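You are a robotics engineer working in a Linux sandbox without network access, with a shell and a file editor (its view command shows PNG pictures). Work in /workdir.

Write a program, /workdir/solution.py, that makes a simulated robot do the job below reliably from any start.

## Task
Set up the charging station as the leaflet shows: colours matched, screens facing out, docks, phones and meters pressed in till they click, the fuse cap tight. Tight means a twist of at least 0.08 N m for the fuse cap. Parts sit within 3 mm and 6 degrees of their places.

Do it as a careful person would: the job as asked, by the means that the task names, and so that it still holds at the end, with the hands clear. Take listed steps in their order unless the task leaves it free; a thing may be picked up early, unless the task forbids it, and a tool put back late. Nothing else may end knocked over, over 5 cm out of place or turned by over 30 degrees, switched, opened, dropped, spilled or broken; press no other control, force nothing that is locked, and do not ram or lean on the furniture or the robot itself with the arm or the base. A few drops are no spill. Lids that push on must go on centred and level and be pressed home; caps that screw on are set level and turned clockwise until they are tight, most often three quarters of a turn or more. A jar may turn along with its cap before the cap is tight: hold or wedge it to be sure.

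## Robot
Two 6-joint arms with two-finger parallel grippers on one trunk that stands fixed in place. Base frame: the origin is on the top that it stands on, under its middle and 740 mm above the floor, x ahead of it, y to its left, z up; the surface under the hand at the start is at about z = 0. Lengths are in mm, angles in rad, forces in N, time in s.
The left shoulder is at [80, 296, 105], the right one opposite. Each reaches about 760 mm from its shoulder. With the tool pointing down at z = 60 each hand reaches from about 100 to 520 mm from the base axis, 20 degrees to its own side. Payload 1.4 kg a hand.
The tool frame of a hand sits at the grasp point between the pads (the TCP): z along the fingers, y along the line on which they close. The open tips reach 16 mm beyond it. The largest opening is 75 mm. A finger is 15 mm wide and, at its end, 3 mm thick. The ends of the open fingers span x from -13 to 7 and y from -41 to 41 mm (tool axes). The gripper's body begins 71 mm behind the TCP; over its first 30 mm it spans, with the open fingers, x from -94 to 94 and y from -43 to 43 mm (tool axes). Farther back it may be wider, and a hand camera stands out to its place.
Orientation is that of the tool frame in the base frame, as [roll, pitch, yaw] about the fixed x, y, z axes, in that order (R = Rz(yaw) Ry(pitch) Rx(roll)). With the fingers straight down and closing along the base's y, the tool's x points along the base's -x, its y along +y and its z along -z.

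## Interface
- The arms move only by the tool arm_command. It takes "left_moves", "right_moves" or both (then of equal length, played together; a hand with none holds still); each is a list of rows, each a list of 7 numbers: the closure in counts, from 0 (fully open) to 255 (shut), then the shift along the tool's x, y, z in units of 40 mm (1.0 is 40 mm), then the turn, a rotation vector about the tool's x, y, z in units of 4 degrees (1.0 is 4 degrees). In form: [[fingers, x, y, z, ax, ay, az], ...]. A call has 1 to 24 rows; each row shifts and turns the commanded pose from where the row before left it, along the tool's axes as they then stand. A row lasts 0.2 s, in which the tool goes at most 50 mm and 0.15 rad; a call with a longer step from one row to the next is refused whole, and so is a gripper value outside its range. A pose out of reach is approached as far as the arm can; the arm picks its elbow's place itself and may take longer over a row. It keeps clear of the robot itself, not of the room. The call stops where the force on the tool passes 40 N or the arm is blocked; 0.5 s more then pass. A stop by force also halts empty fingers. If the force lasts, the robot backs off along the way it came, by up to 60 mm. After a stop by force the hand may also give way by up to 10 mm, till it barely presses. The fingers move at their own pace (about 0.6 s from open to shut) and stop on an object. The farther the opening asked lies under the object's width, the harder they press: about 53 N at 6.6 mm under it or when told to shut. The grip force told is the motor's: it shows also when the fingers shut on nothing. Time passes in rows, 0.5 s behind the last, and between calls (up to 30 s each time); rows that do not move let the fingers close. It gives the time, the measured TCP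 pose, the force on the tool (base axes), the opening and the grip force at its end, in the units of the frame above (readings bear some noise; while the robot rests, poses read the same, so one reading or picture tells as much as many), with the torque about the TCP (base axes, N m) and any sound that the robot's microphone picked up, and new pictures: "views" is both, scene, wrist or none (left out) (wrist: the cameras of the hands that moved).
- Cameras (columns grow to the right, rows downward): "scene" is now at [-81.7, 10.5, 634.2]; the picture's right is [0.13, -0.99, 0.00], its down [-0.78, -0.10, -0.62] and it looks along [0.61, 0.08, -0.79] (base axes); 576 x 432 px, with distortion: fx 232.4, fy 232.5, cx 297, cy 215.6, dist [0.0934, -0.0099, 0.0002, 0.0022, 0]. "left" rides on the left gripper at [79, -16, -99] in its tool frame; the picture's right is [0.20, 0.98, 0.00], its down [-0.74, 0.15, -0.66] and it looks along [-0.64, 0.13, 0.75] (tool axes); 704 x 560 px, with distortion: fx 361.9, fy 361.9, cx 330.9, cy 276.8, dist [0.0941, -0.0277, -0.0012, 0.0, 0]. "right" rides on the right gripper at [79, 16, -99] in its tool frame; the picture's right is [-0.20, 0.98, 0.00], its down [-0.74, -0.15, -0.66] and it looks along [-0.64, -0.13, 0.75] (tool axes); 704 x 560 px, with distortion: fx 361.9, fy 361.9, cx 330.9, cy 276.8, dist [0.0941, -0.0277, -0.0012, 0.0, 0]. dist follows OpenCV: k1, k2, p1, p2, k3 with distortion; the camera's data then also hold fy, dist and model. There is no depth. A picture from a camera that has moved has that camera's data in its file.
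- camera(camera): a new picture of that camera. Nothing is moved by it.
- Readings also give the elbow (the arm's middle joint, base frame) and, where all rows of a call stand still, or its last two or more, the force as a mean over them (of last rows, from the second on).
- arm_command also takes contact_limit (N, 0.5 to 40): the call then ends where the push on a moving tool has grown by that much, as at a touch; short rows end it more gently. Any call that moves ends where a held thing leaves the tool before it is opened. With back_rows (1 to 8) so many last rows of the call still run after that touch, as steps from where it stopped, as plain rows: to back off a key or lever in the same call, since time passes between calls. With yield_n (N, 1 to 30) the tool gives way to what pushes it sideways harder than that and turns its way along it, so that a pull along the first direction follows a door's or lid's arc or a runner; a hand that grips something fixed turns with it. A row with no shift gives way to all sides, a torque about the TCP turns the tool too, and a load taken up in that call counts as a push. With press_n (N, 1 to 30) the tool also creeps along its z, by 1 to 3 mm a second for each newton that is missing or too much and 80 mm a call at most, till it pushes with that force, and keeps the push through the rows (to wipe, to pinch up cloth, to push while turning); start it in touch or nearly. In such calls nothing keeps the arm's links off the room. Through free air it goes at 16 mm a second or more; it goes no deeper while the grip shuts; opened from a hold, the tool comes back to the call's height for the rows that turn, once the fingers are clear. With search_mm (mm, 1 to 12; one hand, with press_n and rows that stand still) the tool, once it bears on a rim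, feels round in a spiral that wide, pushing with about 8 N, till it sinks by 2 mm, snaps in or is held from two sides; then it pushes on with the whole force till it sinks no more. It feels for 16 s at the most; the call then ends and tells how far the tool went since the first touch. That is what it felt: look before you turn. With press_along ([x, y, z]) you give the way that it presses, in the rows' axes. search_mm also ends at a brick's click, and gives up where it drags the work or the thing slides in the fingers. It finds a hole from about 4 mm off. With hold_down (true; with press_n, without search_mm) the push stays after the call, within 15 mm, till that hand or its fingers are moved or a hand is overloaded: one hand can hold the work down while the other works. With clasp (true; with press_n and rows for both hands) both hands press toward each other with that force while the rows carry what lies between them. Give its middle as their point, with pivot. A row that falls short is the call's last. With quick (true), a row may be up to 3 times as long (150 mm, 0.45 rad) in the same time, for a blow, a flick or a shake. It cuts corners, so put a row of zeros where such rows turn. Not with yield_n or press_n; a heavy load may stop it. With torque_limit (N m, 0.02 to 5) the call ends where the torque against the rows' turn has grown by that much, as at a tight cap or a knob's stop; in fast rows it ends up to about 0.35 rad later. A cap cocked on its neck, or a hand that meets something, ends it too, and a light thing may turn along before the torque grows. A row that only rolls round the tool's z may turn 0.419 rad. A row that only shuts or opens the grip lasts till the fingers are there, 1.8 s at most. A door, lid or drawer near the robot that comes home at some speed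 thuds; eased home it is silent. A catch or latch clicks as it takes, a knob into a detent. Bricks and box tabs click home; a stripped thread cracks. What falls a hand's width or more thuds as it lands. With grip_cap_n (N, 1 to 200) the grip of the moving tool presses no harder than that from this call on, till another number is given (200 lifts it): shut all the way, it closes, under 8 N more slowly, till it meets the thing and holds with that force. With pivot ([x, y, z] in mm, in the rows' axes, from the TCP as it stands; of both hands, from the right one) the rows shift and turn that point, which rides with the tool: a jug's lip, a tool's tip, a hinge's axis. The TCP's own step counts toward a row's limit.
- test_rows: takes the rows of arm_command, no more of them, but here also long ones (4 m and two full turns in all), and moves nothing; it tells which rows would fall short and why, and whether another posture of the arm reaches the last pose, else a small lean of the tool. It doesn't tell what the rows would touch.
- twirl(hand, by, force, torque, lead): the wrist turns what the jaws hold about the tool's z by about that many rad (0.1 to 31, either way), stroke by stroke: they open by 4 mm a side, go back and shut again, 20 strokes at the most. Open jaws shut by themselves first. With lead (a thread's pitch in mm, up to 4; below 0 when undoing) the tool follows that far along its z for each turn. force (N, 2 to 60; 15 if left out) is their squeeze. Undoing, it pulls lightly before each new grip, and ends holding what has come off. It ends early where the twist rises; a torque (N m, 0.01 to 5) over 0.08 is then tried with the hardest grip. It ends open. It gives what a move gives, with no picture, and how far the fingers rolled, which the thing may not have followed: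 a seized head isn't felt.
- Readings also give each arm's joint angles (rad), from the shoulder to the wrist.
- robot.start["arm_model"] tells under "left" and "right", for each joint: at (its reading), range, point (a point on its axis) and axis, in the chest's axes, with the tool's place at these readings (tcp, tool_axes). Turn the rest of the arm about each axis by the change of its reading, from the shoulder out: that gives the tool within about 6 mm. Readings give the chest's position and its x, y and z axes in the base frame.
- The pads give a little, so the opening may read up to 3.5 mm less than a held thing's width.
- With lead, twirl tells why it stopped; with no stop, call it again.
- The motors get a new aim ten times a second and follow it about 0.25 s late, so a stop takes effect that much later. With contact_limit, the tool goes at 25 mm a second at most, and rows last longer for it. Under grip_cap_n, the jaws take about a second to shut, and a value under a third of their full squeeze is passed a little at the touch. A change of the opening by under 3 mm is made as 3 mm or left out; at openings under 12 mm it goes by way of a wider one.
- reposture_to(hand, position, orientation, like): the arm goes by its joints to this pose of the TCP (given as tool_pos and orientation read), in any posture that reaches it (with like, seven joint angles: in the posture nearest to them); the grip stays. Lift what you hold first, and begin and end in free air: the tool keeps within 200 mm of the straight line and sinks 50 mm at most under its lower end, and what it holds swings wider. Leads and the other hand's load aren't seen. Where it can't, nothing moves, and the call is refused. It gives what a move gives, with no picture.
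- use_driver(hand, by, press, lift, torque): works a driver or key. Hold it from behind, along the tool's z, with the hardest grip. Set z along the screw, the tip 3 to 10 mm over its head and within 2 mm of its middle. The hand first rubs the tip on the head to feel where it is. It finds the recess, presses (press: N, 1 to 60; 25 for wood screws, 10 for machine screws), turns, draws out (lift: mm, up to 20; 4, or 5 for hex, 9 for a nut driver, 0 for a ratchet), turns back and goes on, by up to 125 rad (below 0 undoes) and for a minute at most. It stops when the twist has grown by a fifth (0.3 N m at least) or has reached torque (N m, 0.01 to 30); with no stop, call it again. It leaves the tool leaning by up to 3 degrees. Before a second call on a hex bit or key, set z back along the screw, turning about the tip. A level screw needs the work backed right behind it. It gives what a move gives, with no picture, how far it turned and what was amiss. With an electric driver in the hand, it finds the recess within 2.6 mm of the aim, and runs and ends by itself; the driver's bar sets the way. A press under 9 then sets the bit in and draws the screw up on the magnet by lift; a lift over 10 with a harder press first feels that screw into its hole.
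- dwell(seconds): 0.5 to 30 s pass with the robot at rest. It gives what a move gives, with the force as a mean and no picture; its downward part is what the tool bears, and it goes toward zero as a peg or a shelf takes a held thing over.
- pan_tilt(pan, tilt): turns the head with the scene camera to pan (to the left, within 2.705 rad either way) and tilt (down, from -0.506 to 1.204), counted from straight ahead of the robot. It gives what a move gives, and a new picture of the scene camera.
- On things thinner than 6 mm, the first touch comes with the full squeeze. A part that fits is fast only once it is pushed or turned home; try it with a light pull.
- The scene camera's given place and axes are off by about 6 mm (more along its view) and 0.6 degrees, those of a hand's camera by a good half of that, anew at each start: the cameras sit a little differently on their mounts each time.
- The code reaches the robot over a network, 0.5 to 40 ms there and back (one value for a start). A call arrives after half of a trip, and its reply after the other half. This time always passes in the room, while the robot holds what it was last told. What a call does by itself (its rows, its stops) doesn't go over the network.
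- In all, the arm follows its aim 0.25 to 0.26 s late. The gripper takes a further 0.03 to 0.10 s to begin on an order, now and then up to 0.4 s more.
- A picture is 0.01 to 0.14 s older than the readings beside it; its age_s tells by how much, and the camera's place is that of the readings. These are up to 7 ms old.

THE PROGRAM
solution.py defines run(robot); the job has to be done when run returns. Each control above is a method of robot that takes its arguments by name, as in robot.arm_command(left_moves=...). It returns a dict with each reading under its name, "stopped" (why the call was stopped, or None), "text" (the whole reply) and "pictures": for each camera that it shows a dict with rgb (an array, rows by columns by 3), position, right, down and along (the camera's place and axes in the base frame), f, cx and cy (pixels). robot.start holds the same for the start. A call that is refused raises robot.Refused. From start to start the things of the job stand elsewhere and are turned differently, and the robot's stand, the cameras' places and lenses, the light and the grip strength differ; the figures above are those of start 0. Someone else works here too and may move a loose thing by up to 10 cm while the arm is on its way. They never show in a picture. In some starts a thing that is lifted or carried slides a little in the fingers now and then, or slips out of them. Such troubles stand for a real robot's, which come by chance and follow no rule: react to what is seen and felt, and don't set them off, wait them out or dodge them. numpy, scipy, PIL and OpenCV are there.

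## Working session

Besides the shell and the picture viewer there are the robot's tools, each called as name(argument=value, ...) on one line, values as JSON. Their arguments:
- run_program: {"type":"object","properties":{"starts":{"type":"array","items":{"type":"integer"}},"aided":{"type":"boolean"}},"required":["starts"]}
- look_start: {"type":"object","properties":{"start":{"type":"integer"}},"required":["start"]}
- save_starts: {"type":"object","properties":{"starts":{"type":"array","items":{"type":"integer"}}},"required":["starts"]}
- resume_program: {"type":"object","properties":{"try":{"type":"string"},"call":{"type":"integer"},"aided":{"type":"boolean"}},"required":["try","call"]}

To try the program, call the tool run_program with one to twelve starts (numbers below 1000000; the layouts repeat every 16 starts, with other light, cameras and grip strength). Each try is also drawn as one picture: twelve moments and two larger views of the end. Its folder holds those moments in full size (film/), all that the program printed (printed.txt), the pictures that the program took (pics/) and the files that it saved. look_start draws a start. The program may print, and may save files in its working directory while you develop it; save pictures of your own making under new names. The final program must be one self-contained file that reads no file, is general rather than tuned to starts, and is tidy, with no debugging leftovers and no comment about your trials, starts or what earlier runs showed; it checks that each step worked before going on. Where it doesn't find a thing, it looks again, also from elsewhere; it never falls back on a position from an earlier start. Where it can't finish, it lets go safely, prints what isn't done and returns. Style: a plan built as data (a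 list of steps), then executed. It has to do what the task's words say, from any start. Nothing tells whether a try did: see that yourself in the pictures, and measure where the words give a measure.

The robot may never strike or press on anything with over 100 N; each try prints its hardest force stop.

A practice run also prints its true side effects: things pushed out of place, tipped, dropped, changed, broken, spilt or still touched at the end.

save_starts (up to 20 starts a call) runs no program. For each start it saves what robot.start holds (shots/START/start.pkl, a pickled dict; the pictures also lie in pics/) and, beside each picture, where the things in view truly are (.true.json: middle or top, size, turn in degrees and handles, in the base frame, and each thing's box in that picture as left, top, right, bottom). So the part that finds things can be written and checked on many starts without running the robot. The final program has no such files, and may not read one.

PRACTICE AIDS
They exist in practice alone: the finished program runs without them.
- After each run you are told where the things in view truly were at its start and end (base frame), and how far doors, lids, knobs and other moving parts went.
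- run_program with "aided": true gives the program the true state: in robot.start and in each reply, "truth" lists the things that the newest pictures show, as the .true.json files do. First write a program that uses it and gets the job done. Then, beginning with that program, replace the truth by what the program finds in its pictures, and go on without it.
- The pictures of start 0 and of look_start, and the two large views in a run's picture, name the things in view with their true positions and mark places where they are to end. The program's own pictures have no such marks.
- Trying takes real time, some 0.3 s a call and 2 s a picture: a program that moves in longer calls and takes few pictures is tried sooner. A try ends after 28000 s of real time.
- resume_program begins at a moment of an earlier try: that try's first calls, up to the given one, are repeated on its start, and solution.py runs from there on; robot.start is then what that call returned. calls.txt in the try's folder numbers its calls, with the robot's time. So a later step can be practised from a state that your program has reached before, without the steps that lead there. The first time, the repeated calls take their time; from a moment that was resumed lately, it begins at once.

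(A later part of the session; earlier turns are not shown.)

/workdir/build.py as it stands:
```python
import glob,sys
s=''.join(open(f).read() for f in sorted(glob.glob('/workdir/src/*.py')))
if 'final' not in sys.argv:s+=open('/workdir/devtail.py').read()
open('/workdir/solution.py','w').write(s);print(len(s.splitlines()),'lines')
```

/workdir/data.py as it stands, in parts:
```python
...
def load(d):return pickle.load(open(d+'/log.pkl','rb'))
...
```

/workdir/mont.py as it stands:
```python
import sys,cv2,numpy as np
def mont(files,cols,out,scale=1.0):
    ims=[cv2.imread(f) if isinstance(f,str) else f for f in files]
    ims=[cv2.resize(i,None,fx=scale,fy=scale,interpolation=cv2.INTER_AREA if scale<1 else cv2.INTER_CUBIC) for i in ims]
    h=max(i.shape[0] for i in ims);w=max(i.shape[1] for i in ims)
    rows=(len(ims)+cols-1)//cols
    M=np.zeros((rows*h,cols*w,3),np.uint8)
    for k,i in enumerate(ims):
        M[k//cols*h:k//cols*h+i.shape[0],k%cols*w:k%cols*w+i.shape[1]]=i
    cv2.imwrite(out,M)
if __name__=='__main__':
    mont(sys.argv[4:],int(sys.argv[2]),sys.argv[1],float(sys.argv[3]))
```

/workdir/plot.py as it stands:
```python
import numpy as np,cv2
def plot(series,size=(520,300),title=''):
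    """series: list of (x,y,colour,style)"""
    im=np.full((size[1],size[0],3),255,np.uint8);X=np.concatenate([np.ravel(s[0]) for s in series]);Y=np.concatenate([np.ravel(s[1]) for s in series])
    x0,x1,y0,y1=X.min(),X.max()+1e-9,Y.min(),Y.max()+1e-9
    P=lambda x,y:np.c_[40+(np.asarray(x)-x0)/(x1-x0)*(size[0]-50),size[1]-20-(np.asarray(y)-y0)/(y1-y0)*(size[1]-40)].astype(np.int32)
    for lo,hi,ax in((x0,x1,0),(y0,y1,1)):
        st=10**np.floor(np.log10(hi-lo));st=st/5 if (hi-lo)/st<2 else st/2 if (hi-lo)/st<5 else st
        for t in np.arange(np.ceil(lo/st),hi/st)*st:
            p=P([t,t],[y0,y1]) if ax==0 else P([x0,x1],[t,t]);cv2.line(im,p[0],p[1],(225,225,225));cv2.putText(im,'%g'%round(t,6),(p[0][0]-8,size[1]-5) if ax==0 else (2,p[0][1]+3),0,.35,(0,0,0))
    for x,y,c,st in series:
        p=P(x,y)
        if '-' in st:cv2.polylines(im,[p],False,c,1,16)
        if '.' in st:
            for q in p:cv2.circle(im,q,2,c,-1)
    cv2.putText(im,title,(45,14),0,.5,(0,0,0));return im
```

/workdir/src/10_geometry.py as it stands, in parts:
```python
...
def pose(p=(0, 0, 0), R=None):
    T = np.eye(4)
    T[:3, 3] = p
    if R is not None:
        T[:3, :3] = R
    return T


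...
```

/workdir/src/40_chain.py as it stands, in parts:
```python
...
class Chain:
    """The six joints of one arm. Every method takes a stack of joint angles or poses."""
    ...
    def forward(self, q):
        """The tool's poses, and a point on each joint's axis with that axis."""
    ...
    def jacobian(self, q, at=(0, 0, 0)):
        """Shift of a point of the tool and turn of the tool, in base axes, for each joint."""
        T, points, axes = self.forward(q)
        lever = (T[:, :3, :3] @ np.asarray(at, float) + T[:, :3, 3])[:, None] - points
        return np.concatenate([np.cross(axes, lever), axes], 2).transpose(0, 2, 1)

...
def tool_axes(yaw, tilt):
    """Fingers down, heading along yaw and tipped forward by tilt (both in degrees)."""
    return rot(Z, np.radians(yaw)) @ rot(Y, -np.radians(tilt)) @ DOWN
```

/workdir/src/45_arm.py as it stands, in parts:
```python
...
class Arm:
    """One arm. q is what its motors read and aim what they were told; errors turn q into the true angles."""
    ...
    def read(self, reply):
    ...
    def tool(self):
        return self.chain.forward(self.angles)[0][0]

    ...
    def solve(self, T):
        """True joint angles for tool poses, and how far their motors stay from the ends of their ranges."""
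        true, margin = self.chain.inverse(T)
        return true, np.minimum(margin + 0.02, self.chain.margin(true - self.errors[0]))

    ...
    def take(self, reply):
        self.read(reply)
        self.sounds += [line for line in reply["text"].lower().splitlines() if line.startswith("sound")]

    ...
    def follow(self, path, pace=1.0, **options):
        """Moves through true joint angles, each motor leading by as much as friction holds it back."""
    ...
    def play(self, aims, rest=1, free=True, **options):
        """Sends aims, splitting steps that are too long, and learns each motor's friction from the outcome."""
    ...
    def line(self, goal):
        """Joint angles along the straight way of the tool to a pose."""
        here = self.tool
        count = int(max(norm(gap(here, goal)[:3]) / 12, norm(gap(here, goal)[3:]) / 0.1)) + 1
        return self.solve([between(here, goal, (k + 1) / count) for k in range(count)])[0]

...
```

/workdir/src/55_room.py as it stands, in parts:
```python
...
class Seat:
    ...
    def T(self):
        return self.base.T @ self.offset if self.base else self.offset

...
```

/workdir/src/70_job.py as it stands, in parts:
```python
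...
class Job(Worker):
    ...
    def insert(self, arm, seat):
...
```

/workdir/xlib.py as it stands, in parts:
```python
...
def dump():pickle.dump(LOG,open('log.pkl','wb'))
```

```bash
cd /workdir && cat > t.py <<'EOF'
import pickle,numpy as np
exec(open('dev.py').read())
np.set_printoptions(precision=1,suppress=True,linewidth=200)
for s in (1,):
    R=pickle.load(open(f'runs/010_start{s}/R.pkl','rb'))
    st=pickle.load(open(f'runs/010_start{s}/tape.pkl','rb'));ch=Chain(st,'right' if s%2 else 'left')
    L=np.array([(r[1]-r[2]) for r in R if r[0] in 'ABCDEF']);m=L.mean(0)
    for r in R:
        if r[0][0] in 'BDEF':
            J=ch.jacobian(r[2])[0];d=J@(r[1]-r[2]-m)
            print(r[0].ljust(2),(r[1]-r[2])*1000,d[:3],d[3:]*1000,'aim',ch.forward(r[1])[0][0][:3,3])
EOF
python t.py
```

```text
B  [  5.   19.8   8.3 -10.8  11.2   9.8] [-0.5  0.2 -1.2] [-0.3  4.4  2. ] aim [407.4 -52.  166.5]
B  [ 3.7 22.5 -3.8 -6.2 12.8 11.6] [0.9 0.5 1.3] [ 2.6 -0.2 -1.6] aim [405.  -51.6 168.5]
B  [ 4.9 24.8  1.5 -9.5 12.6  8.6] [ 0.6  0.8 -1.1] [-1.5  3.1  2.3] aim [408.5 -51.8 169.2]
B  [ 4.5 19.8 -4.8 -4.9  9.4 11.3] [0.2 1.  2.5] [ 6.4 -0.2  0.9] aim [408.3 -52.5 168.9]
B  [ 3.5 18.4  2.8 -6.1 11.  10.9] [-0.4 -0.3  0.8] [ 1.9  2.8 -0.4] aim [407.1 -54.6 166.2]
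B  [  2.9  12.8  11.4 -17.2  14.5  10.8] [ 0.6 -0.6  1.2] [ 4.5 -5.6 -2.5] aim [405.9 -52.9 167.5]
B  [ 8.6 24.6 -5.3 -4.2 15.6 14.5] [-0.   1.9  0.9] [ 0.6  0.2 -0.4] aim [406.9 -51.3 167.8]
Bw [ 8.6 19.7 -5.3 -4.4 13.5 14.6] [-0.4  2.   2.8] [ 5.2 -2.5  0.4] aim [406.9 -51.3 167.8]
B  [  5.9  25.2  -1.9 -10.1  13.5  12. ] [ 1.1  1.6 -0.1] [ 1.9 -0.1 -0.1] aim [406.9 -52.3 167.9]
Bw [ 5.9 25.1 -2.5 -8.9 12.8 11.7] [0.8 1.6 0. ] [1.9 0.7 0.6] aim [406.9 -52.3 167.9]
D  [  7.   19.1   8.3 -16.   20.4  13. ] [ 0.7  0.5 -0.4] [-1.3 -5.3 -2.9] aim [406.5 -52.7 168.9]
D  [ 5.8 17.8  3.2 -8.8 12.4 14.7] [-0.4  0.7  1.1] [ 4.8 -0.1 -1.9] aim [407.3 -50.2 170.5]
D  [  0.9  11.8  17.3 -16.6   8.8  11.6] [-0.4 -1.3 -0.5] [ 5.4  2.  -2.6] aim [409.9 -54.  170.6]
D  [  3.2  15.9  10.1 -11.5  12.4   7.5] [-0.3 -0.9 -0.1] [-0.5  1.4  1.6] aim [407.6 -55.4 166.8]
D  [  2.3  17.8   6.3 -14.1  12.9  11. ] [ 1.  -0.3  0.5] [ 3.8 -2.2 -2.5] aim [407.6 -53.7 168.3]
D  [  2.9  19.5   2.8 -10.4  12.8  10.4] [ 0.8 -0.2  0.7] [ 2.4 -0.8 -1.4] aim [410.3 -54.2 167.8]
D  [  7.3  19.1   5.6 -10.2  19.5  10.5] [-0.1  0.1  0.1] [-3.9 -2.5  0. ] aim [405.5 -54.  168.2]
Dw [  4.8  18.2   6.1 -10.6  11.5  11.1] [-0.3  0.3  0.1] [2.5 1.4 0.6] aim [405.5 -54.  168.2]
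D  [  4.1   7.2  19.9 -21.1  15.4   5.8] [-0.4 -1.2  1.1] [ 2.  -7.   2.5] aim [408.5 -52.8 169.8]
Dw [  3.8   8.2  18.3 -14.8  14.3   6.7] [-1.2 -1.8  0.6] [-0.4 -1.9  2. ] aim [408.5 -52.8 169.8]
E  [  7.3  20.7   8.9 -10.   16.9  13.3] [-0.7  0.3 -1.7] [-3.7  3.  -1.3] aim [407.2 -51.6 172.9]
E  [  4.2  15.7  15.6 -16.5  13.2   9.8] [-0.4 -0.5 -1.4] [-0.   1.2  0.2] aim [403.5 -53.7 166.7]
E  [ 3.  22.4  1.3 -9.6 11.9  9.8] [ 0.9  0.2 -0.1] [ 1.3  1.5 -0.4] aim [406.8 -53.8 169. ]
E  [  8.1  19.1  12.5 -12.1  18.5  10.7] [-1.  0. -2.] [-6.2  2.   1. ] aim [407.  -51.9 169.5]
E  [ 5.  22.6  3.7 -5.3 16.4  9.5] [-0.2 -0.7 -1.1] [-6.3  4.2 -0.1] aim [407.5 -53.1 168.7]
E  [  7.5  14.1  18.1 -19.1  17.9  11.4] [-0.7  0.1 -1.3] [-1.4 -2.6  0.1] aim [407.7 -51.9 169.1]
E  [ 6.5 24.4  4.4 -9.1 17.9 10. ] [ 0.2  0.2 -1.8] [-6.3  2.5  0.3] aim [407.4 -55.1 168.6]
Ew [ 6.7 22.5  4.7 -9.1 16.1 10.7] [-0.1  0.5 -1.1] [-3.6  2.2  0.7] aim [407.4 -55.1 168.6]
E  [  6.9  25.1   4.6 -11.6  20.7  10.3] [ 0.9  0.4 -1.8] [-7.  -0.5 -0.8] aim [406.7 -51.8 169.1]
Ew [  5.9  20.9   3.9 -11.4  16.4  11. ] [ 0.5  0.5 -0.1] [-0.8 -1.6 -0.4] aim [406.7 -51.8 169.1]
F  [ 4.3 23.7  3.4 -6.7 16.4 11. ] [ 0.3 -0.6 -1.4] [-5.2  3.7 -2.1] aim [408.7 -53.  168.7]
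F  [ 4.1 22.5  1.1 -4.6 10.9  6.8] [-0.3 -0.1 -0.5] [-2.6  5.8  3.8] aim [408.6 -54.7 167.3]
F  [ 4.3 24.2  4.4 -5.6 15.6 10.7] [-0.1 -0.7 -2. ] [-6.4  6.3 -1.5] aim [406.3 -52.2 168.4]
F  [ 4.6 23.   1.6 -3.4 13.7 13. ] [-0.4 -0.3 -0.8] [-2.7  6.  -2.3] aim [406.  -51.4 169.1]
F  [ 5.9 25.9 -1.1 -0.9 15.5 13.3] [-0.5 -0.  -1.3] [-5.5  7.1 -2.1] aim [407.2 -53.6 170.3]
F  [ 5.  19.5  3.6 -7.7 13.2 11.7] [-0.3  0.1  0.2] [ 0.5  1.8 -0.6] aim [406.7 -54.1 169.7]
F  [ 5.6 18.7  5.  -8.  15.7  8.3] [-0.4 -0.3  0.2] [-3.2  0.5  1.9] aim [407.1 -51.7 170.3]
Fw [ 5.5 18.4  5.  -8.2 15.   8.1] [-0.4 -0.2  0.3] [-2.4  0.4  2.2] aim [407.1 -51.7 170.3]
F  [ 6.4 22.1  3.6 -8.5 14.2 12.4] [-0.2  0.7 -0.7] [-0.8  2.6 -0.2] aim [407.8 -53.2 168.3]
Fw [ 6.4 22.   3.2 -8.  14.2 12.4] [-0.3  0.7 -0.6] [-0.9  2.7 -0.2] aim [407.8 -53.2 168.3]
```

```bash
cd /workdir && cat > t.py <<'EOF'
import pickle,numpy as np
exec(open('dev.py').read())
np.set_printoptions(precision=2,suppress=True,linewidth=200)
for s in (1,2):
    R=pickle.load(open(f'runs/010_start{s}/R.pkl','rb'))
    st=pickle.load(open(f'runs/010_start{s}/tape.pkl','rb'));ch=Chain(st,'right' if s%2 else 'left')
    S=[r for r in R if r[0] in list('ABCDEF')]
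    A=np.array([r[1] for r in S])*1000;Q=np.array([r[2] for r in S])*1000;L=A-Q
    print('corr of lags');print(np.corrcoef(L.T))
    B=np.linalg.lstsq(np.c_[A-A.mean(0),np.ones(len(A))],L,rcond=None)[0];print('lag on aim (row=aim joint)');print(B[:6]);print('res',(L-np.c_[A-A.mean(0),np.ones(len(A))]@B).std(0),'of',L.std(0))
    tau=np.array([ch.jacobian(r[2])[0].T@np.r_[r[3]/1000,r[4]] for r in S]);print('tau mean',tau.mean(0),'sd',tau.std(0),'corr',[round(np.corrcoef(tau[:,j],L[:,j])[0,1],2) for j in range(6)])
    print('F',np.mean([r[3] for r in S],0),np.std([r[3] for r in S],0),np.mean([r[4] for r in S],0),np.std([r[4] for r in S],0))
    print('autocorr',[round(np.corrcoef(L[1:,j],L[:-1,j])[0,1],2) for j in range(6)])
EOF
python t.py; python - <<'EOF'
import pickle
f=open('/workdir/runs/010_start1/tape.pkl','rb');pickle.load(f)
for i in range(20):n,k,r=pickle.load(f)
print(k);print(r['text'])
EOF
```

```text
corr of lags
[[ 1.    0.34 -0.08  0.16  0.67  0.52]
 [ 0.34  1.   -0.72  0.72  0.28  0.36]
 [-0.08 -0.72  1.   -0.82  0.15 -0.14]
 [ 0.16  0.72 -0.82  1.   -0.09  0.23]
 [ 0.67  0.28  0.15 -0.09  1.    0.3 ]
 [ 0.52  0.36 -0.14  0.23  0.3   1.  ]]
lag on aim (row=aim joint)
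[[ 0.27  0.48 -0.54  0.39  0.22  0.21]
 [ 0.1   0.3  -0.43  0.17 -0.06  0.03]
 [-0.06  0.04  0.11 -0.07  0.02 -0.03]
 [-0.1  -0.15 -0.05 -0.02 -0.06 -0.16]
 [ 0.01 -0.01 -0.14  0.09 -0.12 -0.05]
 [-0.07 -0.44  0.22 -0.26 -0.16 -0.1 ]]
res [1.71 3.92 5.56 4.25 2.59 2.03] of [2.01 4.6  6.11 4.61 2.79 2.23]
tau mean [-0.16 -0.34 -0.19  0.05  0.06 -0.06] sd [0.23 0.2  0.25 0.19 0.09 0.03] corr [np.float64(0.06), np.float64(-0.24), np.float64(-0.24), np.float64(-0.03), np.float64(-0.0), np.float64(0.14)]
F [ 0.04 -0.58  0.9 ] [0.69 0.61 0.54] [-0.01  0.05  0.04] [0.02 0.02 0.02]
autocorr [np.float64(0.19), np.float64(0.11), np.float64(0.01), np.float64(0.15), np.float64(0.24), np.float64(-0.11)]
corr of lags
[[ 1.   -0.13 -0.15  0.04  0.46  0.67]
 [-0.13  1.   -0.43  0.57  0.02 -0.01]
 [-0.15 -0.43  1.   -0.75  0.17 -0.21]
 [ 0.04  0.57 -0.75  1.   -0.03  0.24]
 [ 0.46  0.02  0.17 -0.03  1.    0.43]
 [ 0.67 -0.01 -0.21  0.24  0.43  1.  ]]
lag on aim (row=aim joint)
[[ 0.05 -0.07  0.09 -0.1   0.11 -0.11]
 [ 0.14  0.01 -0.25  0.19  0.07  0.13]
 [ 0.11 -0.05 -0.14  0.05 -0.03  0.09]
 [-0.02  0.04  0.    0.03 -0.02 -0.11]
 [ 0.17  0.07  0.07  0.02  0.07  0.18]
 [ 0.12 -0.18  0.11 -0.19  0.16  0.12]]
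res [1.9  2.34 3.43 2.62 2.14 2.17] of [2.21 2.46 3.67 2.86 2.32 2.56]
tau mean [-0.11 -0.33 -0.24  0.01  0.05 -0.05] sd [0.18 0.21 0.28 0.17 0.08 0.03] corr [np.float64(-0.08), np.float64(-0.41), np.float64(-0.13), np.float64(-0.1), np.float64(-0.01), np.float64(-0.04)]
F [-0.03  0.43  1.  ] [0.59 0.51 0.62] [ 0.01  0.05 -0.04] [0.02 0.02 0.02]
autocorr [np.float64(0.5), np.float64(0.15), np.float64(0.19), np.float64(-0.13), np.float64(-0.1), np.float64(0.35)]
{'right_moves': [[0.0, 0.0, 0.0, 0.0, 0.0, 0.0, 0.0], [0.0, 0.0, 0.0, 0.0, 0.0, 0.0, 0.0], [0.0, 0.0, 0.0, 0.0, 0.0, 0.0, 0.0]], 'views': 'none'}
clock: 35.7
left_tool_pos: [306.2, 294.4, 123.1]
left_orientation: [-3.131, -0.009, -3.138]
left_contact_force: [-0.7, -0.8, -0.1]
left_mean force: [-0.14, -0.02, -0.02]
left_moment: [-0.04, -0.01, 0.01]
left_finger_gap: 75.1
left_grip_force: 0.1
left_joint angles: [0.012, 0.077, 0.0, 1.754, 1.319, 1.56, 0.016]
left_elbow: [99.9, 299.0, 367.8]
right_tool_pos: [405.0, -55.3, 173.4]
right_orientation: [3.119, 0.546, 3.138]
right_contact_force: [-0.6, -0.8, 0.3]
right_mean force: [-1.07, -1.22, -0.11]
right_moment: [0.0, 0.04, 0.03]
right_finger_gap: 75.1
right_grip_force: 0.1
right_joint angles: [0.682, 0.318, 0.0, 1.297, 1.073, 1.887, 0.607]
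right_elbow: [138.9, -235.0, 356.1]
right joints allow a turn about the tool's z of: [1.396, -2.793]
chest position: [-0.0, 0.2, 104.8]
chest axes: [[1.0, 0.0, 0.0], [0.0, 1.0, 0.0], [0.0, 0.0, 1.0]]
head pan, tilt: [-0.154, 0.949]
```

```bash
cd /workdir && cat > t.py <<'EOF'
import pickle,numpy as np
exec(open('dev.py').read())
np.set_printoptions(precision=1,suppress=True,linewidth=200)
R=pickle.load(open(f'runs/009_start1/R.pkl','rb'))
st=pickle.load(open(f'runs/009_start1/tape.pkl','rb'));ch=Chain(st,'right')
for k,(p,r) in enumerate(zip(R,R[1:])):
    if (r[0] in('all','wait') and k>22) or r[0] in('j1','j2') and abs(r[2]-p[2]).max()>.0012:
        d=(r[2]-p[2])*1000;d[abs(d)<.7]=0
        if abs(d).max()>0:print(k,r[0],((r[1]-r[2])*1000).round().astype(int),d.round().astype(int))
EOF
python t.py
```

```text
23 all [ -6 -16  11 -14 -11  -7] [-1  0  0  1  0 -1]
24 all [ -6 -18  13 -16 -12  -8] [-2  0  0  0 -1 -1]
25 all [ -8 -20  15 -18 -14  -9] [ 0  0  0  0  0 -1]
27 all [ -7 -23  10 -12 -11 -10] [ -5   0  10 -10  -7  -3]
28 all [ -6 -25  12 -14 -12 -10] [-3  0  0  0 -1 -2]
29 all [ -5 -26  14 -16 -12  -8] [-3  0  0  0 -2 -3]
30 all [ -6 -27  15 -17 -14  -9] [-1 -1  1  0  0 -2]
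31 all [ -6 -29  18 -20 -14  -9] [-2  0 -1  1 -2 -2]
32 all [ -8 -30  19 -21 -16 -11] [ 0 -1  2  0  0  0]
33 all [ -4 -33  22 -24 -11  -9] [-6  0 -2  0 -7 -4]
34 all [ -7 -32  23 -23 -13 -11] [ 0 -3  1 -3  1  0]
36 all [ -8 -31  27 -23 -14 -10] [-2 -4  0 -4 -3 -4]
37 all [ -4 -33  29 -25 -11  -9] [-6  0  0  0 -6 -3]
38 all [ -6 -35  31 -26 -12 -10] [ 0  0  0  0 -1 -1]
39 all [ -8 -30  26 -20 -14 -11] [ 0 -7  7 -8  0 -1]
40 all [ -6 -26  20 -16 -11  -8] [ 0 -1  4 -2 -1 -1]
42 all [ -3 -22  15 -12  -8  -5] [0 0 1 0 1 0]
44 all [  0 -18  11  -8  -4   0] [1 0 0 0 0 0]
46 all [  1 -14   6  -4  -1   3] [3 0 0 0 1 0]
47 all [  2 -12   5  -2   1   4] [0 0 0 0 0 1]
48 all [  4 -10   2   0   2   6] [0 0 0 0 1 0]
50 all [ 6 -6 -2  5  5  9] [2 0 0 0 0 0]
52 all [ 3 -2 -5  8  9  8] [6 0 0 0 0 5]
53 all [ 5  0 -7 10 10  8] [0 0 0 0 1 2]
54 all [  3   2 -10  12  10   7] [4 0 0 0 2 3]
55 all [  4   4 -10   7  12   9] [ 0  1 -1  8  0  0]
56 all [  6   6 -12   9  14   9] [0 0 0 0 0 2]
57 all [  7   8 -10   9  16   9] [ 1  0 -4  2  0  2]
58 all [  9  10 -12  11  18  11] [ 0  0  0  0 -1  0]
59 all [ 11  12 -13  13  20  13] [ 0  0 -1  0  0  0]
60 all [  1  14 -13  11  10  11] [12  0 -2  4 12  4]
61 all [  3  16 -15  12  11  11] [0 0 0 1 1 2]
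64 all [  4  18 -13  12  13  13] [ 4  3 -8  6  4  4]
65 all [  5  18 -15  13  13  14] [1 2 0 1 1 2]
67 all [  6  22 -19  17  17  16] [3 0 0 0 0 2]
68 all [  8  21 -20  16  12   9] [ 0  3 -1  3  7  9]
69 all [  7  21 -20  17  13   9] [ 3  1 -1  1  2  2]
70 all [  9  21 -22  19  14  10] [0 2 0 0 0 2]
71 all [  7  20 -22  18  12   9] [ 3  3 -2  3  5  2]
72 all [  9  21 -23  19  14  11] [ 0  0 -1  0  0  0]
73 all [  7  21 -24  18  13  10] [ 4  3 -1  4  3  3]
74 all [  8  21 -22  18  13  11] [ 1  2 -4  2  1  1]
76 wait [  8  20 -20  18  13  11] [ 0  1 -1  0  0  0]
77 wait [  8  20 -20  18  12  11] [0 0 0 0 1 0]
113 j1 [ 0 18 -9  3  0  0] [ 0  0  9 -5  0  0]
116 j1 [ 0 14 -9  2  0  1] [ 0  0  0  0  0 -1]
117 j1 [ 0 10 -9  4  1  2] [ 0  0  0 -1 -1  0]
132 j1 [  1 -24  -9   4   1   1] [ 0 -3  0  0  0  0]
135 j2 [-1 -1  4  2 -2  1] [0 0 3 0 0 0]
137 j2 [ 0  0 -4  3 -2  1] [ 0  0 10 -1  0  0]
140 j2 [-1  0 -3  3 -2  0] [0 0 1 0 0 0]
142 j2 [-1  0 -4  3 -2  1] [0 0 3 0 0 0]
146 j2 [  0   0 -24   4  -1   1] [-2  0  0  0 -1  0]
147 j2 [ -1   0 -29   4  -2   1] [1 0 0 0 1 0]
148 j2 [ -1   0 -23   4  -2   1] [ 0  0 -8  0  0  0]
149 j2 [ -2  -1 -15   3  -2   0] [  0   0 -10   0   0   0]
152 j2 [ -1  -1 -19   3  -1   1] [ 0  0 -2  0  0  0]
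153 j2 [  1  -1 -21   3   0   0] [-1  0  0  0 -1  0]
155 j2 [ -1   0 -24   3  -1   1] [2 0 0 0 0 0]
157 j2 [  0  -1 -25   4   0   1] [ 0  0 -3  0 -1 -1]
159 j2 [  0   0 -27   4   0   0] [ 0  0 -2  0  0  0]
```

```bash
cd /workdir
grep -v "fit " runs/008_start5/log.txt | sed -n '8,200p' | cut -c1-190 | grep -E "miss|held|ROUTE|press|fingers" | head -70
```

```text
  28.0 #8 ROUTE meter [ 318.03 -107.72    9.98] -23 [('right', 't44 z48 w24', array([385.68, 157.98]))]
  35.9 #12     fingers 0 23.0 56.3
  37.5 #13    held True 299 0.85 [-1.31  1.02 -0.16  0.55  0.6  -0.34] sd [0.2  0.08 0.06 0.14 0.32 0.38]
  42.9 #15    held True 298 0.80 [-0.3  -0.29  0.02 -0.42  0.24 -0.1 ] sd [0.2  0.08 0.07 0.14 0.35 0.37]
  42.9 #15   miss [-4.05  0.46 30.93 -0.01  0.25  0.27] depth 12 F [-1.6 -2.2  0.3]
  47.8 #20    held True 299 0.78 [ 0.13  0.05 -0.03  0.11 -0.12 -0.09] sd [0.23 0.08 0.08 0.14 0.38 0.37]
  47.8 #20   miss [ 2.39  2.85 26.57  1.21 -0.67 -0.11] depth 12 F [-2.2 -3.4 -2. ]
  52.1 #25    held True 297 0.73 [ 2.09  0.12  0.09  0.24 -2.07 -0.  ] sd [0.23 0.08 0.07 0.15 0.35 0.44]
  52.1 #25   miss [ 2.79  0.79 11.89  0.02 -2.3  -0.21] depth 12 F [2.8 5.  0.7]
  57.4 #30    held True 296 0.77 [ 0.21 -0.03 -0.14  0.01  0.34  0.19] sd [0.23 0.08 0.07 0.15 0.38 0.41]
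  57.4 #30   miss [-1.48 -2.78 11.72 -1.03  0.36  0.33] depth 12 F [-1.5 -1.5  3. ]
  62.1 #35    held True 297 0.81 [-1.05  0.08  0.39  0.04  1.07  0.09] sd [0.19 0.08 0.06 0.16 0.32 0.45]
  62.1 #35   miss [-1.03  3.18 19.64  0.95  0.99  0.35] depth 12 F [-0.2 -1.7 -0.1]
  67.0 #40    held True 297 0.79 [ 0.68 -0.02 -0.25  0.05 -0.55 -0.07] sd [0.25 0.08 0.07 0.16 0.38 0.44]
  67.0 #40   miss [-1.16  0.61 10.78  0.04  0.04  0.1 ] depth 12 F [1.6 3.7 1.6]
  71.1 #45    held True 299 0.84 [-0.36 -0.01  0.08  0.06  0.72 -0.18] sd [0.22 0.08 0.06 0.15 0.38 0.43]
  71.1 #45   miss [ 0.08 -2.   11.69 -0.3   0.93 -0.55] depth 12 F [ 0.5 -0.7 -0.1]
  78.1 #48    held True 299 0.75 [ 0.09 -0.03 -0.07 -0.04 -0.28 -0.12] sd [0.27 0.08 0.07 0.16 0.39 0.46]
  78.1 #48   miss [ 2.9   0.14 11.57  0.33 -1.6  -0.13] depth 12 F [0.7 4.3 4.3]
  83.2 #53    held True 300 0.82 [-0.37  0.05  0.07  0.12  0.82 -0.04] sd [0.2  0.08 0.06 0.15 0.36 0.42]
  83.2 #53   miss [-0.32 -0.66 11.99 -0.46  1.11 -0.07] depth 12 F [2.  2.9 0.3]
  87.7 #58    held True 302 0.81 [-1.92 -0.06 -0.23 -0.23  2.04  0.44] sd [0.24 0.08 0.06 0.15 0.4  0.39]
  87.7 #58   miss [-0.76  1.32 18.7   0.11  1.8   0.54] depth 12 F [ 0.1 -1.4 -0.9]
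  92.2 #63    held True 301 0.76 [-0.05 -0.1  -0.24 -0.11  1.05 -0.06] sd [0.29 0.08 0.06 0.15 0.38 0.39]
  92.2 #63   miss [-0.03 -0.26 13.31 -0.22  1.13 -0.06] depth 12 F [1.9 3.2 0.8]
  97.6 #66    held True 302 0.79 [-0.19  0.03  0.16  0.02 -0.37  0.  ] sd [0.28 0.08 0.06 0.15 0.39 0.38]
  97.6 #66   miss [ 1.79  0.76 11.13  0.55 -1.33 -0.03] depth 12 F [1.7 4.4 4.2]
 102.2 #71    held True 302 0.77 [-0.03  0.   -0.02 -0.01  0.14  0.12] sd [0.28 0.08 0.06 0.15 0.4  0.38]
 102.2 #71   miss [ 0.67 -0.46 13.7  -0.44  0.14  0.13] depth 12 F [ 1.   0.6 -0.7]
 106.2 #76    held True 301 0.72 [ 0.4   0.06 -0.08  0.19 -0.15 -0.31] sd [0.33 0.09 0.06 0.16 0.43 0.43]
 106.2 #76   miss [ 1.05  1.18 19.23  0.43 -0.32 -0.2 ] depth 12 F [-0.3  0.9 -1.3]
 110.4 #81    held True 302 0.78 [-0.33 -0.08  0.06 -0.18  0.14  0.2 ] sd [0.28 0.08 0.06 0.15 0.38 0.39]
 110.4 #81   miss [-0.5   0.47 13.99 -0.19  0.15  0.29] depth 12 F [-0.7  0.3 -1.2]
 114.5 #86    held True 303 0.81 [-0.22 -0.02  0.04 -0.05  0.16 -0.  ] sd [0.29 0.08 0.07 0.15 0.43 0.39]
 114.5 #86   miss [-0.35  0.28 12.94 -0.18  0.26  0.18] depth 12 F [-0.3  0.3 -2. ]
 118.7 #89    held True 302 0.82 [-0.13  0.01  0.06  0.01 -0.04 -0.01] sd [0.28 0.08 0.06 0.15 0.39 0.38]
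 118.7 #89   miss [ 1.55 -0.02 11.12  0.32 -0.58 -0.05] depth 12 F [0.3 4.1 3.8]
 121.1 #92    held True 302 0.78 [ 0.3   0.01 -0.04  0.   -0.22  0.17] sd [0.25 0.09 0.06 0.15 0.37 0.38]
 121.1 #92   miss [-0.48 -0.52 17.18 -0.09  0.05  0.13] depth 12 F [-1.4 -5.3 -1.3]
 125.0 #97    held True 302 0.81 [ 0.04  0.    0.06  0.03 -0.31 -0.19] sd [0.27 0.09 0.06 0.15 0.4  0.4 ]
 125.0 #97   miss [ 0.29  0.41 15.69  0.06 -0.34 -0.04] depth 12 F [-0.4  0.3  0.4]
 128.9 #102    held True 302 0.79 [ 0.16 -0.06 -0.03 -0.05 -0.08 -0.21] sd [0.25 0.08 0.06 0.15 0.4  0.38]
 128.9 #102   miss [ 1.92  3.05 22.56  0.94 -0.43 -0.2 ] depth 12 F [-0.2 -0.3 -0.8]
 133.1 #107    held True 302 0.75 [-0.24 -0.01 -0.09 -0.01  0.58  0.1 ] sd [0.3  0.09 0.09 0.16 0.63 0.4 ]
 133.1 #107   miss [-0.36 -0.97 12.77 -0.27  0.78  0.05] depth 12 F [ 0.9  1.4 -0.4]
 137.2 #112    held True 303 0.78 [-0.29  0.02  0.08 -0.01  0.1   0.14] sd [0.3  0.08 0.06 0.15 0.42 0.4 ]
 137.2 #112   miss [ 1.52 -1.82 11.24 -0.29  0.14 -0.12] depth 12 F [-0.3  1.  -1.8]
 141.1 #117    held True 302 0.74 [ 0.19 -0.01  0.02 -0.02 -0.37  0.01] sd [0.31 0.09 0.09 0.17 0.64 0.41]
 141.1 #117   miss [ 1.41 -2.51 11.53 -0.49 -0.3  -0.09] depth 12 F [1.3 5.2 0.8]
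 144.1 #120    held True 303 0.74 [-0.06 -0.   -0.08  0.    0.42  0.07] sd [0.3  0.08 0.06 0.15 0.39 0.39]
 144.1 #120   miss [ 1.21 -1.29 11.04  0.45 -0.17 -0.11] depth 12 F [0.8 4.  4.8]
    raise Trouble(f"the {arm.held.name} did not go into its hole")
```

```bash
cd /workdir && cat > exp.py <<'EOF'
def experiment(robot,n):
    a=Arm(robot,'right' if n%2 else 'left');y=-60 if n%2 else 150
    a.follow(np.r_[a.line(pose(a.tool[:3,3]+(-10,0,75),tool_axes(0,25)))])
    a.follow(a.solve(pose((400,y,170),tool_axes(0,30)))[0])
    R=[]
    def go(tag,aims,rest=0,**k):
        a.play(np.array(aims),rest=rest,free=False,**k);R.append((tag,a.aim.copy(),a.q.copy(),a.force.copy(),np.array(a.reply[a.side+'_moment']),a.reply['clock']))
        pickle.dump(R,open('R.pkl','wb'))
    c=a.q.copy();rng=np.random.default_rng(n)
    band=np.array([7,24,21,22,12,10])/1000
    sg=np.array([1,1,1,-1,1,1.]);e=np.eye(6)
    for name,sd,dith in (('same',0,0*e[0]),('roll',.004,.015*e[5]),('bigroll',.004,.04*e[5]),('lift',.004,.008*e[1])):
        for k in range(10):
            t=c+rng.normal(0,sd,6);back=.025
            lo=t-sg*(back+band);prof=[0,.3,.55,.75,.9,1,1,1,1]
            rows=np.array([t-sg*back+sg*band+sg*back*s-dith*(i%2) for i,s in enumerate(prof)])
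            go(name,[(a.aim+lo)/2,lo,lo,*rows],rest=1)
    for k in range(10):go('wait',[a.aim]*3)
EOF
python build.py; cat > t.py <<'EOF'
import pickle,numpy as np,glob
exec(open('dev.py').read())
np.set_printoptions(precision=1,suppress=True,linewidth=200)
for s in (1,2):
    d=sorted(glob.glob(f'runs/*_start{s}'))[-1]
    R=pickle.load(open(d+'/R.pkl','rb'))
    st=pickle.load(open(d+'/tape.pkl','rb'));ch=Chain(st,'right' if s%2 else 'left')
    for tag in dict.fromkeys(r[0] for r in R):
        L=np.array([(r[1]-r[2]) for r in R if r[0]==tag]);J=ch.jacobian(R[0][2])[0];C=L@J.T*np.repeat([1,1000],3)
        print(s,tag.ljust(8),'mean',L.mean(0)*1000,'sd',L.std(0)*1000,'cart',C.std(0))
EOF
```

```text
1778 lines
```

run_program(starts=[1,2], aided=true)

```text
start 1: the program ran to its end; ended at 142 s after 52 calls; force stops 0; side effects: none; picture: runs/011_start1/film.png
truly, at the start (base frame, mm): back rest middle [374.0, -277.0, 51.0], turned -103.0 degrees; back rest middle [417.0, -286.0, 51.0], turned -103.0 degrees; back rest middle [460.0, -296.0, 51.0], turned -103.0 degrees; back rest middle [503.0, -306.0, 51.0], turned -103.0 degrees; red dock middle [316.0, 146.0, 15.0], turned -64.0 degrees; red phone middle [418.0, 257.0, 70.0], turned -93.0 degrees; plug-in meter middle [290.0, -149.0, 41.0], turned -86.0 degrees; yellow dock middle [382.0, 362.0, 15.0], turned -93.0 degrees; yellow phone middle [522.0, 252.0, 70.0], turned -93.0 degrees; plug-in meter middle [293.0, -197.0, 41.0], turned -86.0 degrees; green dock middle [128.0, 36.0, 13.0], turned -55.0 degrees; green phone middle [366.0, 260.0, 70.0], turned -93.0 degrees; plug-in meter middle [296.0, -245.0, 41.0], turned -86.0 degrees; blue dock middle [210.0, 80.0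, 15.0], turned -118.0 degrees; blue phone middle [470.0, 255.0, 70.0], turned -93.0 degrees; plug-in meter middle [299.0, -293.0, 41.0], turned -86.0 degrees
truly, at the end (base frame, mm): back rest middle [374.0, -277.0, 51.0], turned -103.0 degrees; back rest middle [417.0, -286.0, 51.0], turned -103.0 degrees; back rest middle [460.0, -296.0, 51.0], turned -103.0 degrees; back rest middle [503.0, -306.0, 51.0], turned -103.0 degrees; red dock middle [316.0, 146.0, 15.0], turned -64.0 degrees; red phone middle [418.0, 257.0, 70.0], turned -93.0 degrees; plug-in meter middle [290.0, -149.0, 41.0], turned -86.0 degrees; yellow dock middle [382.0, 362.0, 15.0], turned -93.0 degrees; yellow phone middle [522.0, 252.0, 70.0], turned -93.0 degrees; plug-in meter middle [293.0, -197.0, 41.0], turned -86.0 degrees; green dock middle [128.0, 36.0, 13.0], turned -55.0 degrees; green phone middle [366.0, 260.0, 70.0], turned -93.0 degrees; plug-in meter middle [296.0, -245.0, 41.0], turned -86.0 degrees; blue dock middle [210.0, 80.0, 15.0], turned -118.0 degrees; blue phone middle [470.0, 255.0, 70.0], turned -93.0 degrees; plug-in meter middle [299.0, -293.0, 41.0], turned -86.0 degrees
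clock 142 calls 52 cpu 0

start 2: the program ran to its end; ended at 142 s after 52 calls; force stops 0; side effects: none; picture: runs/011_start2/film.png
truly, at the start (base frame, mm): back rest middle [341.0, -222.0, 51.0], turned -105.0 degrees; back rest middle [384.0, -233.0, 51.0], turned -105.0 degrees; back rest middle [426.0, -244.0, 51.0], turned -105.0 degrees; back rest middle [469.0, -255.0, 51.0], turned -105.0 degrees; fuse middle [211.0, -220.0, 24.0], turned -77.0 degrees; red dock middle [275.0, -136.0, 15.0], turned -139.0 degrees; red phone middle [432.0, 392.0, 70.0], turned -78.0 degrees; plug-in meter middle [167.0, -33.0, 41.0], turned -77.0 degrees; yellow dock middle [317.0, 302.0, 15.0], turned -75.0 degrees; yellow phone middle [533.0, 414.0, 70.0], turned -78.0 degrees; plug-in meter middle [178.0, -80.0, 41.0], turned -77.0 degrees; green dock middle [159.0, 158.0, 15.0], turned -7.0 degrees; green phone middle [381.0, 381.0, 70.0], turned -78.0 degrees; plug-in meter middle [189.0, -126.0, 41.0], turned -77.0 degrees; blue dock middle [99.0, 143.0, 13.0], turned 158.0 degrees; blue phone middle [482.0, 403.0, 70.0], turned -78.0 degrees
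truly, at the end (base frame, mm): back rest middle [341.0, -222.0, 51.0], turned -105.0 degrees; back rest middle [384.0, -233.0, 51.0], turned -105.0 degrees; back rest middle [426.0, -244.0, 51.0], turned -105.0 degrees; back rest middle [469.0, -255.0, 51.0], turned -105.0 degrees; fuse middle [211.0, -220.0, 24.0], turned -77.0 degrees; red dock middle [275.0, -136.0, 15.0], turned -139.0 degrees; red phone middle [432.0, 392.0, 70.0], turned -78.0 degrees; plug-in meter middle [167.0, -33.0, 41.0], turned -77.0 degrees; yellow dock middle [317.0, 302.0, 15.0], turned -75.0 degrees; yellow phone middle [533.0, 414.0, 70.0], turned -78.0 degrees; plug-in meter middle [178.0, -80.0, 41.0], turned -77.0 degrees; green dock middle [159.0, 158.0, 15.0], turned -7.0 degrees; green phone middle [381.0, 381.0, 70.0], turned -78.0 degrees; plug-in meter middle [189.0, -126.0, 41.0], turned -77.0 degrees; blue dock middle [99.0, 143.0, 13.0], turned 158.0 degrees; blue phone middle [482.0, 403.0, 70.0], turned -78.0 degrees
clock 142 calls 52 cpu 0
```

```bash
cd /workdir && python t.py
```

```text
1 same     mean [ 5.5 15.3  9.4 -9.2 13.6  9.7] sd [1.5 4.2 4.5 3.7 3.1 2.8] cart [0.5 0.5 1.4 3.4 3.  2.6]
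1 roll     mean [ 3.  11.8  8.8 -6.8 10.2  9.5] sd [1.6 3.2 3.8 4.3 2.2 3. ] cart [0.5 0.5 1.  2.2 3.2 2.7]
1 bigroll  mean [ 2.1 11.1  7.7 -6.9  9.2 10.8] sd [1.3 3.1 4.3 2.9 1.5 1.9] cart [0.5 0.4 0.7 1.1 1.9 1.3]
1 lift     mean [ 2.7 17.9  0.2  0.5 10.9  9.1] sd [1.1 2.6 3.8 4.2 2.6 2.8] cart [0.3 0.5 0.6 2.9 2.1 2.5]
1 wait     mean [ 2.2 15.1 -0.9  0.1  9.6  7.6] sd [0.4 0.5 0.9 0.3 0.3 0.2] cart [0.1 0.1 0.4 0.8 0.8 0.2]
2 same     mean [  6.1  16.3   8.6 -11.   11.6  10.6] sd [1.4 1.7 2.1 2.4 2.2 2.7] cart [0.3 0.4 0.6 1.3 1.2 2.8]
2 roll     mean [  7.6  15.4   5.2 -10.1  11.5  13.3] sd [1.5 2.  2.5 2.5 2.5 2.3] cart [0.3 0.3 0.6 2.6 1.6 2.3]
2 bigroll  mean [ 9.8 15.7 -0.6 -6.  13.2 17.5] sd [1.2 1.3 2.5 2.  1.3 1.1] cart [0.3 0.4 0.7 1.3 1.6 1. ]
2 lift     mean [ 8.  21.7 -7.7 -0.8 12.4 12.7] sd [0.7 1.7 3.2 2.9 1.6 2.4] cart [0.3 0.3 0.6 1.7 1.5 2.4]
2 wait     mean [  7.8  24.3 -15.6   4.5  13.3   9.7] sd [0.2 0.5 1.  0.4 0.2 0.1] cart [0.1 0.1 0.5 0.4 1.  0.2]
```

```bash
cd /workdir && cat > t.py <<'EOF'
import pickle,numpy as np,glob
exec(open('dev.py').read())
np.set_printoptions(precision=1,suppress=True,linewidth=200)
from plot import plot
import cv2
ims=[]
for s in (1,2):
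    d=sorted(glob.glob(f'runs/*_start{s}'))[-1]
    R=pickle.load(open(d+'/R.pkl','rb'))
    st=pickle.load(open(d+'/tape.pkl','rb'));ch=Chain(st,'right' if s%2 else 'left')
    L=np.array([(r[1]-r[2]) for r in R]);J=ch.jacobian(R[0][2])[0];C=(L-L[:10].mean(0))@J.T*np.repeat([1,1000],3)
    for k in range(0,42):
        if s==2 or k<10:print(R[k][0].ljust(8),(L[k]*1000).round().astype(int),C[k])
EOF
python t.py
```

```text
same     [  7  16  15 -14  15   9] [-0.2  0.3 -1.6 -2.   0.6  1.7]
same     [ 6 20  1 -8 16 11] [ 1.2  0.8  0.7  0.3 -2.9 -1.6]
same     [  7  19  12 -10  17  14] [ 0.1  0.3 -2.2 -3.5  2.  -3.5]
same     [ 8 21  7 -5 18 13] [-0.2  0.5 -1.6 -5.2  3.3 -2.6]
same     [  3  13   8 -12   8   7] [ 0.6  0.2  1.6  7.  -2.1  1.9]
same     [ 3 15  6 -5  8  5] [-0.2 -0.5  0.8  0.9  2.9  4.2]
same     [  5   6  15 -14  13   7] [-0.3 -0.6  2.5  4.8 -6.9  1.5]
same     [  5  13  15 -12  14  10] [-0.2 -0.5 -0.7 -0.5  0.  -1. ]
same     [ 5 16  6 -3 14 12] [-0.4 -0.6  0.6 -1.   1.8 -3.1]
same     [ 6 16  8 -8 12  8] [-0.4  0.1  0.  -0.7  1.3  2.6]
same     [  5  13   9 -10  11  11] [-0.3  0.7  0.7 -1.6 -1.1  1.7]
same     [  5  16  10 -15   9   8] [ 0.5 -0.1 -0.3 -1.1 -1.1 -2.5]
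same     [  6  15  11 -12  11   8] [-0.2  0.3 -0.1  0.6 -0.3 -1.9]
same     [  5  17  10 -12  12  12] [ 0.4  0.3 -0.5 -0.7  0.5  3. ]
same     [  7  15   9 -12  11  10] [-0.1 -0.5  0.4 -0.5 -1.9 -2.1]
same     [  6  19   9 -11  15  13] [ 0.3  0.3 -1.   2.   1.1  3.8]
same     [  6  18   9 -11   9   8] [ 0.  -0.2 -0.9  0.7  2.7 -3.4]
same     [ 7 17  4 -8 12 10] [-0.  -0.4  0.7  0.5  0.1 -1.7]
same     [ 9 17  5 -6 17 17] [-0.5 -0.4  0.5  1.9  0.2  4.4]
same     [  6  15   9 -11  10  10] [-0.2 -0.1  0.4 -1.8 -0.2 -1.2]
roll     [  7  13  10 -15  12  14] [ 0.3 -0.4  0.9 -3.5 -5.1  2.6]
roll     [ 7 14  7 -9 10 11] [-0.4 -0.3  1.3 -2.4 -1.5 -1.1]
roll     [  7  18   5 -10  11  16] [ 0.4 -0.7  0.3 -3.3 -0.2  3.6]
roll     [  5  14   5 -12   8  13] [ 0.7 -0.7  2.3 -7.6 -5.7  0.9]
roll     [ 9 17  3 -7 12 15] [-0.  -1.1  1.2 -2.1 -1.2  1.5]
roll     [  9  17   5 -10  15  17] [ 0.4 -1.   0.8 -1.4 -3.1  3.9]
roll     [ 8 16  3 -8 11 10] [ 0.1 -0.7  1.7 -1.4 -2.5 -2.1]
roll     [11 17  1 -6 15 11] [-0.1 -1.1  1.7  2.3 -2.6 -2.5]
roll     [  9  14   7 -12  13  16] [-0.1 -1.1  1.3 -4.1 -4.2  2.8]
roll     [  7  13   5 -10   7  12] [-0.1 -1.   2.1 -6.6 -3.3 -1.6]
bigroll  [10 14  1 -5 12 17] [-0.5 -1.4  3.1 -4.9 -4.2  1.8]
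bigroll  [10 18 -4 -6 12 19] [ 0.5 -2.3  3.1 -6.8 -4.8  3.5]
bigroll  [ 8 15  3 -9 13 17] [ 0.3 -1.1  2.5 -5.1 -5.7  4.1]
bigroll  [ 8 15  3 -9 12 18] [ 0.2 -1.3  2.2 -5.8 -4.4  4.2]
bigroll  [10 14 -3 -5 14 17] [ 0.2 -1.7  4.2 -5.6 -8.   2.5]
bigroll  [11 15  0 -5 13 19] [-0.4 -1.8  2.7 -4.7 -3.8  3.1]
bigroll  [10 17 -2 -4 14 18] [ 0.1 -1.7  2.8 -3.6 -4.   3.8]
bigroll  [11 17  0 -4 15 18] [-0.3 -1.4  2.  -1.9 -2.1  4. ]
bigroll  [12 16 -5 -3 15 17] [-0.  -2.1  4.  -3.4 -6.6  1.2]
bigroll  [ 8 16  1 -9 11 16] [ 0.4 -1.3  2.3 -5.2 -4.5  2.1]
lift     [ 8 20 -5 -3 10  9] [ 0.5 -1.1  2.5 -0.9 -0.9 -3.5]
lift     [ 8 19 -7 -1 14 15] [ 0.5 -1.   3.3 -1.2 -2.9  2.6]
lift     [  6  23 -12   4  10  15] [ 0.7 -0.9  3.2 -3.2  1.4  3.4]
lift     [ 8 21 -7 -1 11 13] [ 0.5 -1.2  2.7 -2.  -0.4 -0.1]
lift     [ 8 23 -5 -3 13 11] [ 0.8 -1.1  1.4  1.7  0.7 -1.1]
lift     [ 9 20 -4 -7 11 11] [ 1.2 -1.7  2.4 -2.8 -3.8 -2. ]
lift     [ 9 22 -5 -2 14 14] [ 0.6 -1.   1.9  0.7 -0.2  1.9]
lift     [ 7 21 -8  0 12 12] [ 0.8 -0.9  2.9 -0.9 -1.1  0.3]
lift     [  9  23 -11   0  15  17] [ 1.2 -1.5  3.  -1.4 -1.9  4.1]
lift     [  8  25 -14   4  13  10] [ 1.2 -1.1  3.2  2.1  0.  -1.5]
wait     [  8  25 -14   4  13  10] [ 1.2 -1.   3.2  2.1 -0.1 -1.4]
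wait     [  8  25 -14   4  13  10] [ 1.2 -1.   3.3  2.2  0.  -1.4]
```

```bash
cd /workdir && cat > exp.py <<'EOF'
def experiment(robot,n):
    a=Arm(robot,'right' if n%2 else 'left');y=-60 if n%2 else 150
    a.follow(np.r_[a.line(pose(a.tool[:3,3]+(-10,0,75),tool_axes(0,25)))])
    a.follow(a.solve(pose((400,y,170),tool_axes(0,30)))[0])
    R=[]
    def go(tag,aims,rest=0,**k):
        a.play(np.array(aims),rest=rest,free=False,**k);R.append((tag,a.aim.copy(),a.q.copy(),a.force.copy(),np.array(a.reply[a.side+'_moment']),a.reply['clock']))
        pickle.dump(R,open('R.pkl','wb'))
    c=a.q.copy();rng=np.random.default_rng(n)
    band=np.array([7,24,21,22,12,10])/1000
    sg=np.array([1,1,1,-1,1,1.]);e=np.eye(6)
    def probe(name,count=3):
        for k in range(count):
          for way in (-1,1):
            t=c;back=.025;s_=sg*way
            lo=t-s_*(back+band);prof=[0,.3,.55,.75,.9,1]
            go(name+'+-'[way<0],[(a.aim+lo)/2,lo,lo,*[t-s_*back+s_*band+s_*back*s for s in prof]],rest=1)
    def reset():
        T=a.chain.forward(c)[0][0];like=np.insert(c,2,0)
        a.take(robot.reposture_to(hand=a.side,position=T[:3,3].tolist(),orientation=Rotation.from_matrix(T[:3,:3]).as_euler('xyz').tolist(),like=like.tolist()));a.aim=c.copy()
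        R.append(('rep',a.aim.copy(),a.q.copy(),a.force.copy(),None,a.reply['clock']))
    probe('base')
    for k in range(25):go('zero',[a.aim])
    probe('afterzero')
    for k in range(4):go('zero24',[a.aim]*23)
    probe('afterzero24')
    for k in range(8):go('loop',np.r_[np.linspace(a.aim,c+rng.normal(0,.15,6)*(1,.4,.4,1,1,3)-(0,.2,0,0,0,0),8),[c]])
    probe('afterloop')
    for k in range(3):reset();probe('afterreset%d'%k,2)
EOF
python build.py; cat > t.py <<'EOF'
import pickle,numpy as np,glob
exec(open('dev.py').read())
np.set_printoptions(precision=1,suppress=True,linewidth=200)
for s in (1,2):
    d=sorted(glob.glob(f'runs/*_start{s}'))[-1]
    R=pickle.load(open(d+'/R.pkl','rb'))
    st=pickle.load(open(d+'/tape.pkl','rb'));ch=Chain(st,'right' if s%2 else 'left');J=ch.jacobian(R[0][2])[0]
    for tag in dict.fromkeys(r[0][:-1] for r in R if r[0][-1]=='+'):
        P,M=(np.array([(r[1]-r[2]) for r in R if r[0]==tag+w]) for w in '+-');m=(P.mean(0)+M.mean(0))/2
        print(s,tag.ljust(12),'centre',m*1000,'cart',J@m*np.repeat([1,1000],3),'half',(P.mean(0)-M.mean(0))*500,'sd',np.sqrt((P.var(0,ddof=1)+M.var(0,ddof=1))/2)*1000)
    print([((r[1]-r[2])*1000,round(r[5]-p[5],1)) for p,r in zip(R,R[1:]) if r[0]=='rep'])
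EOF
```

```text
1778 lines
```

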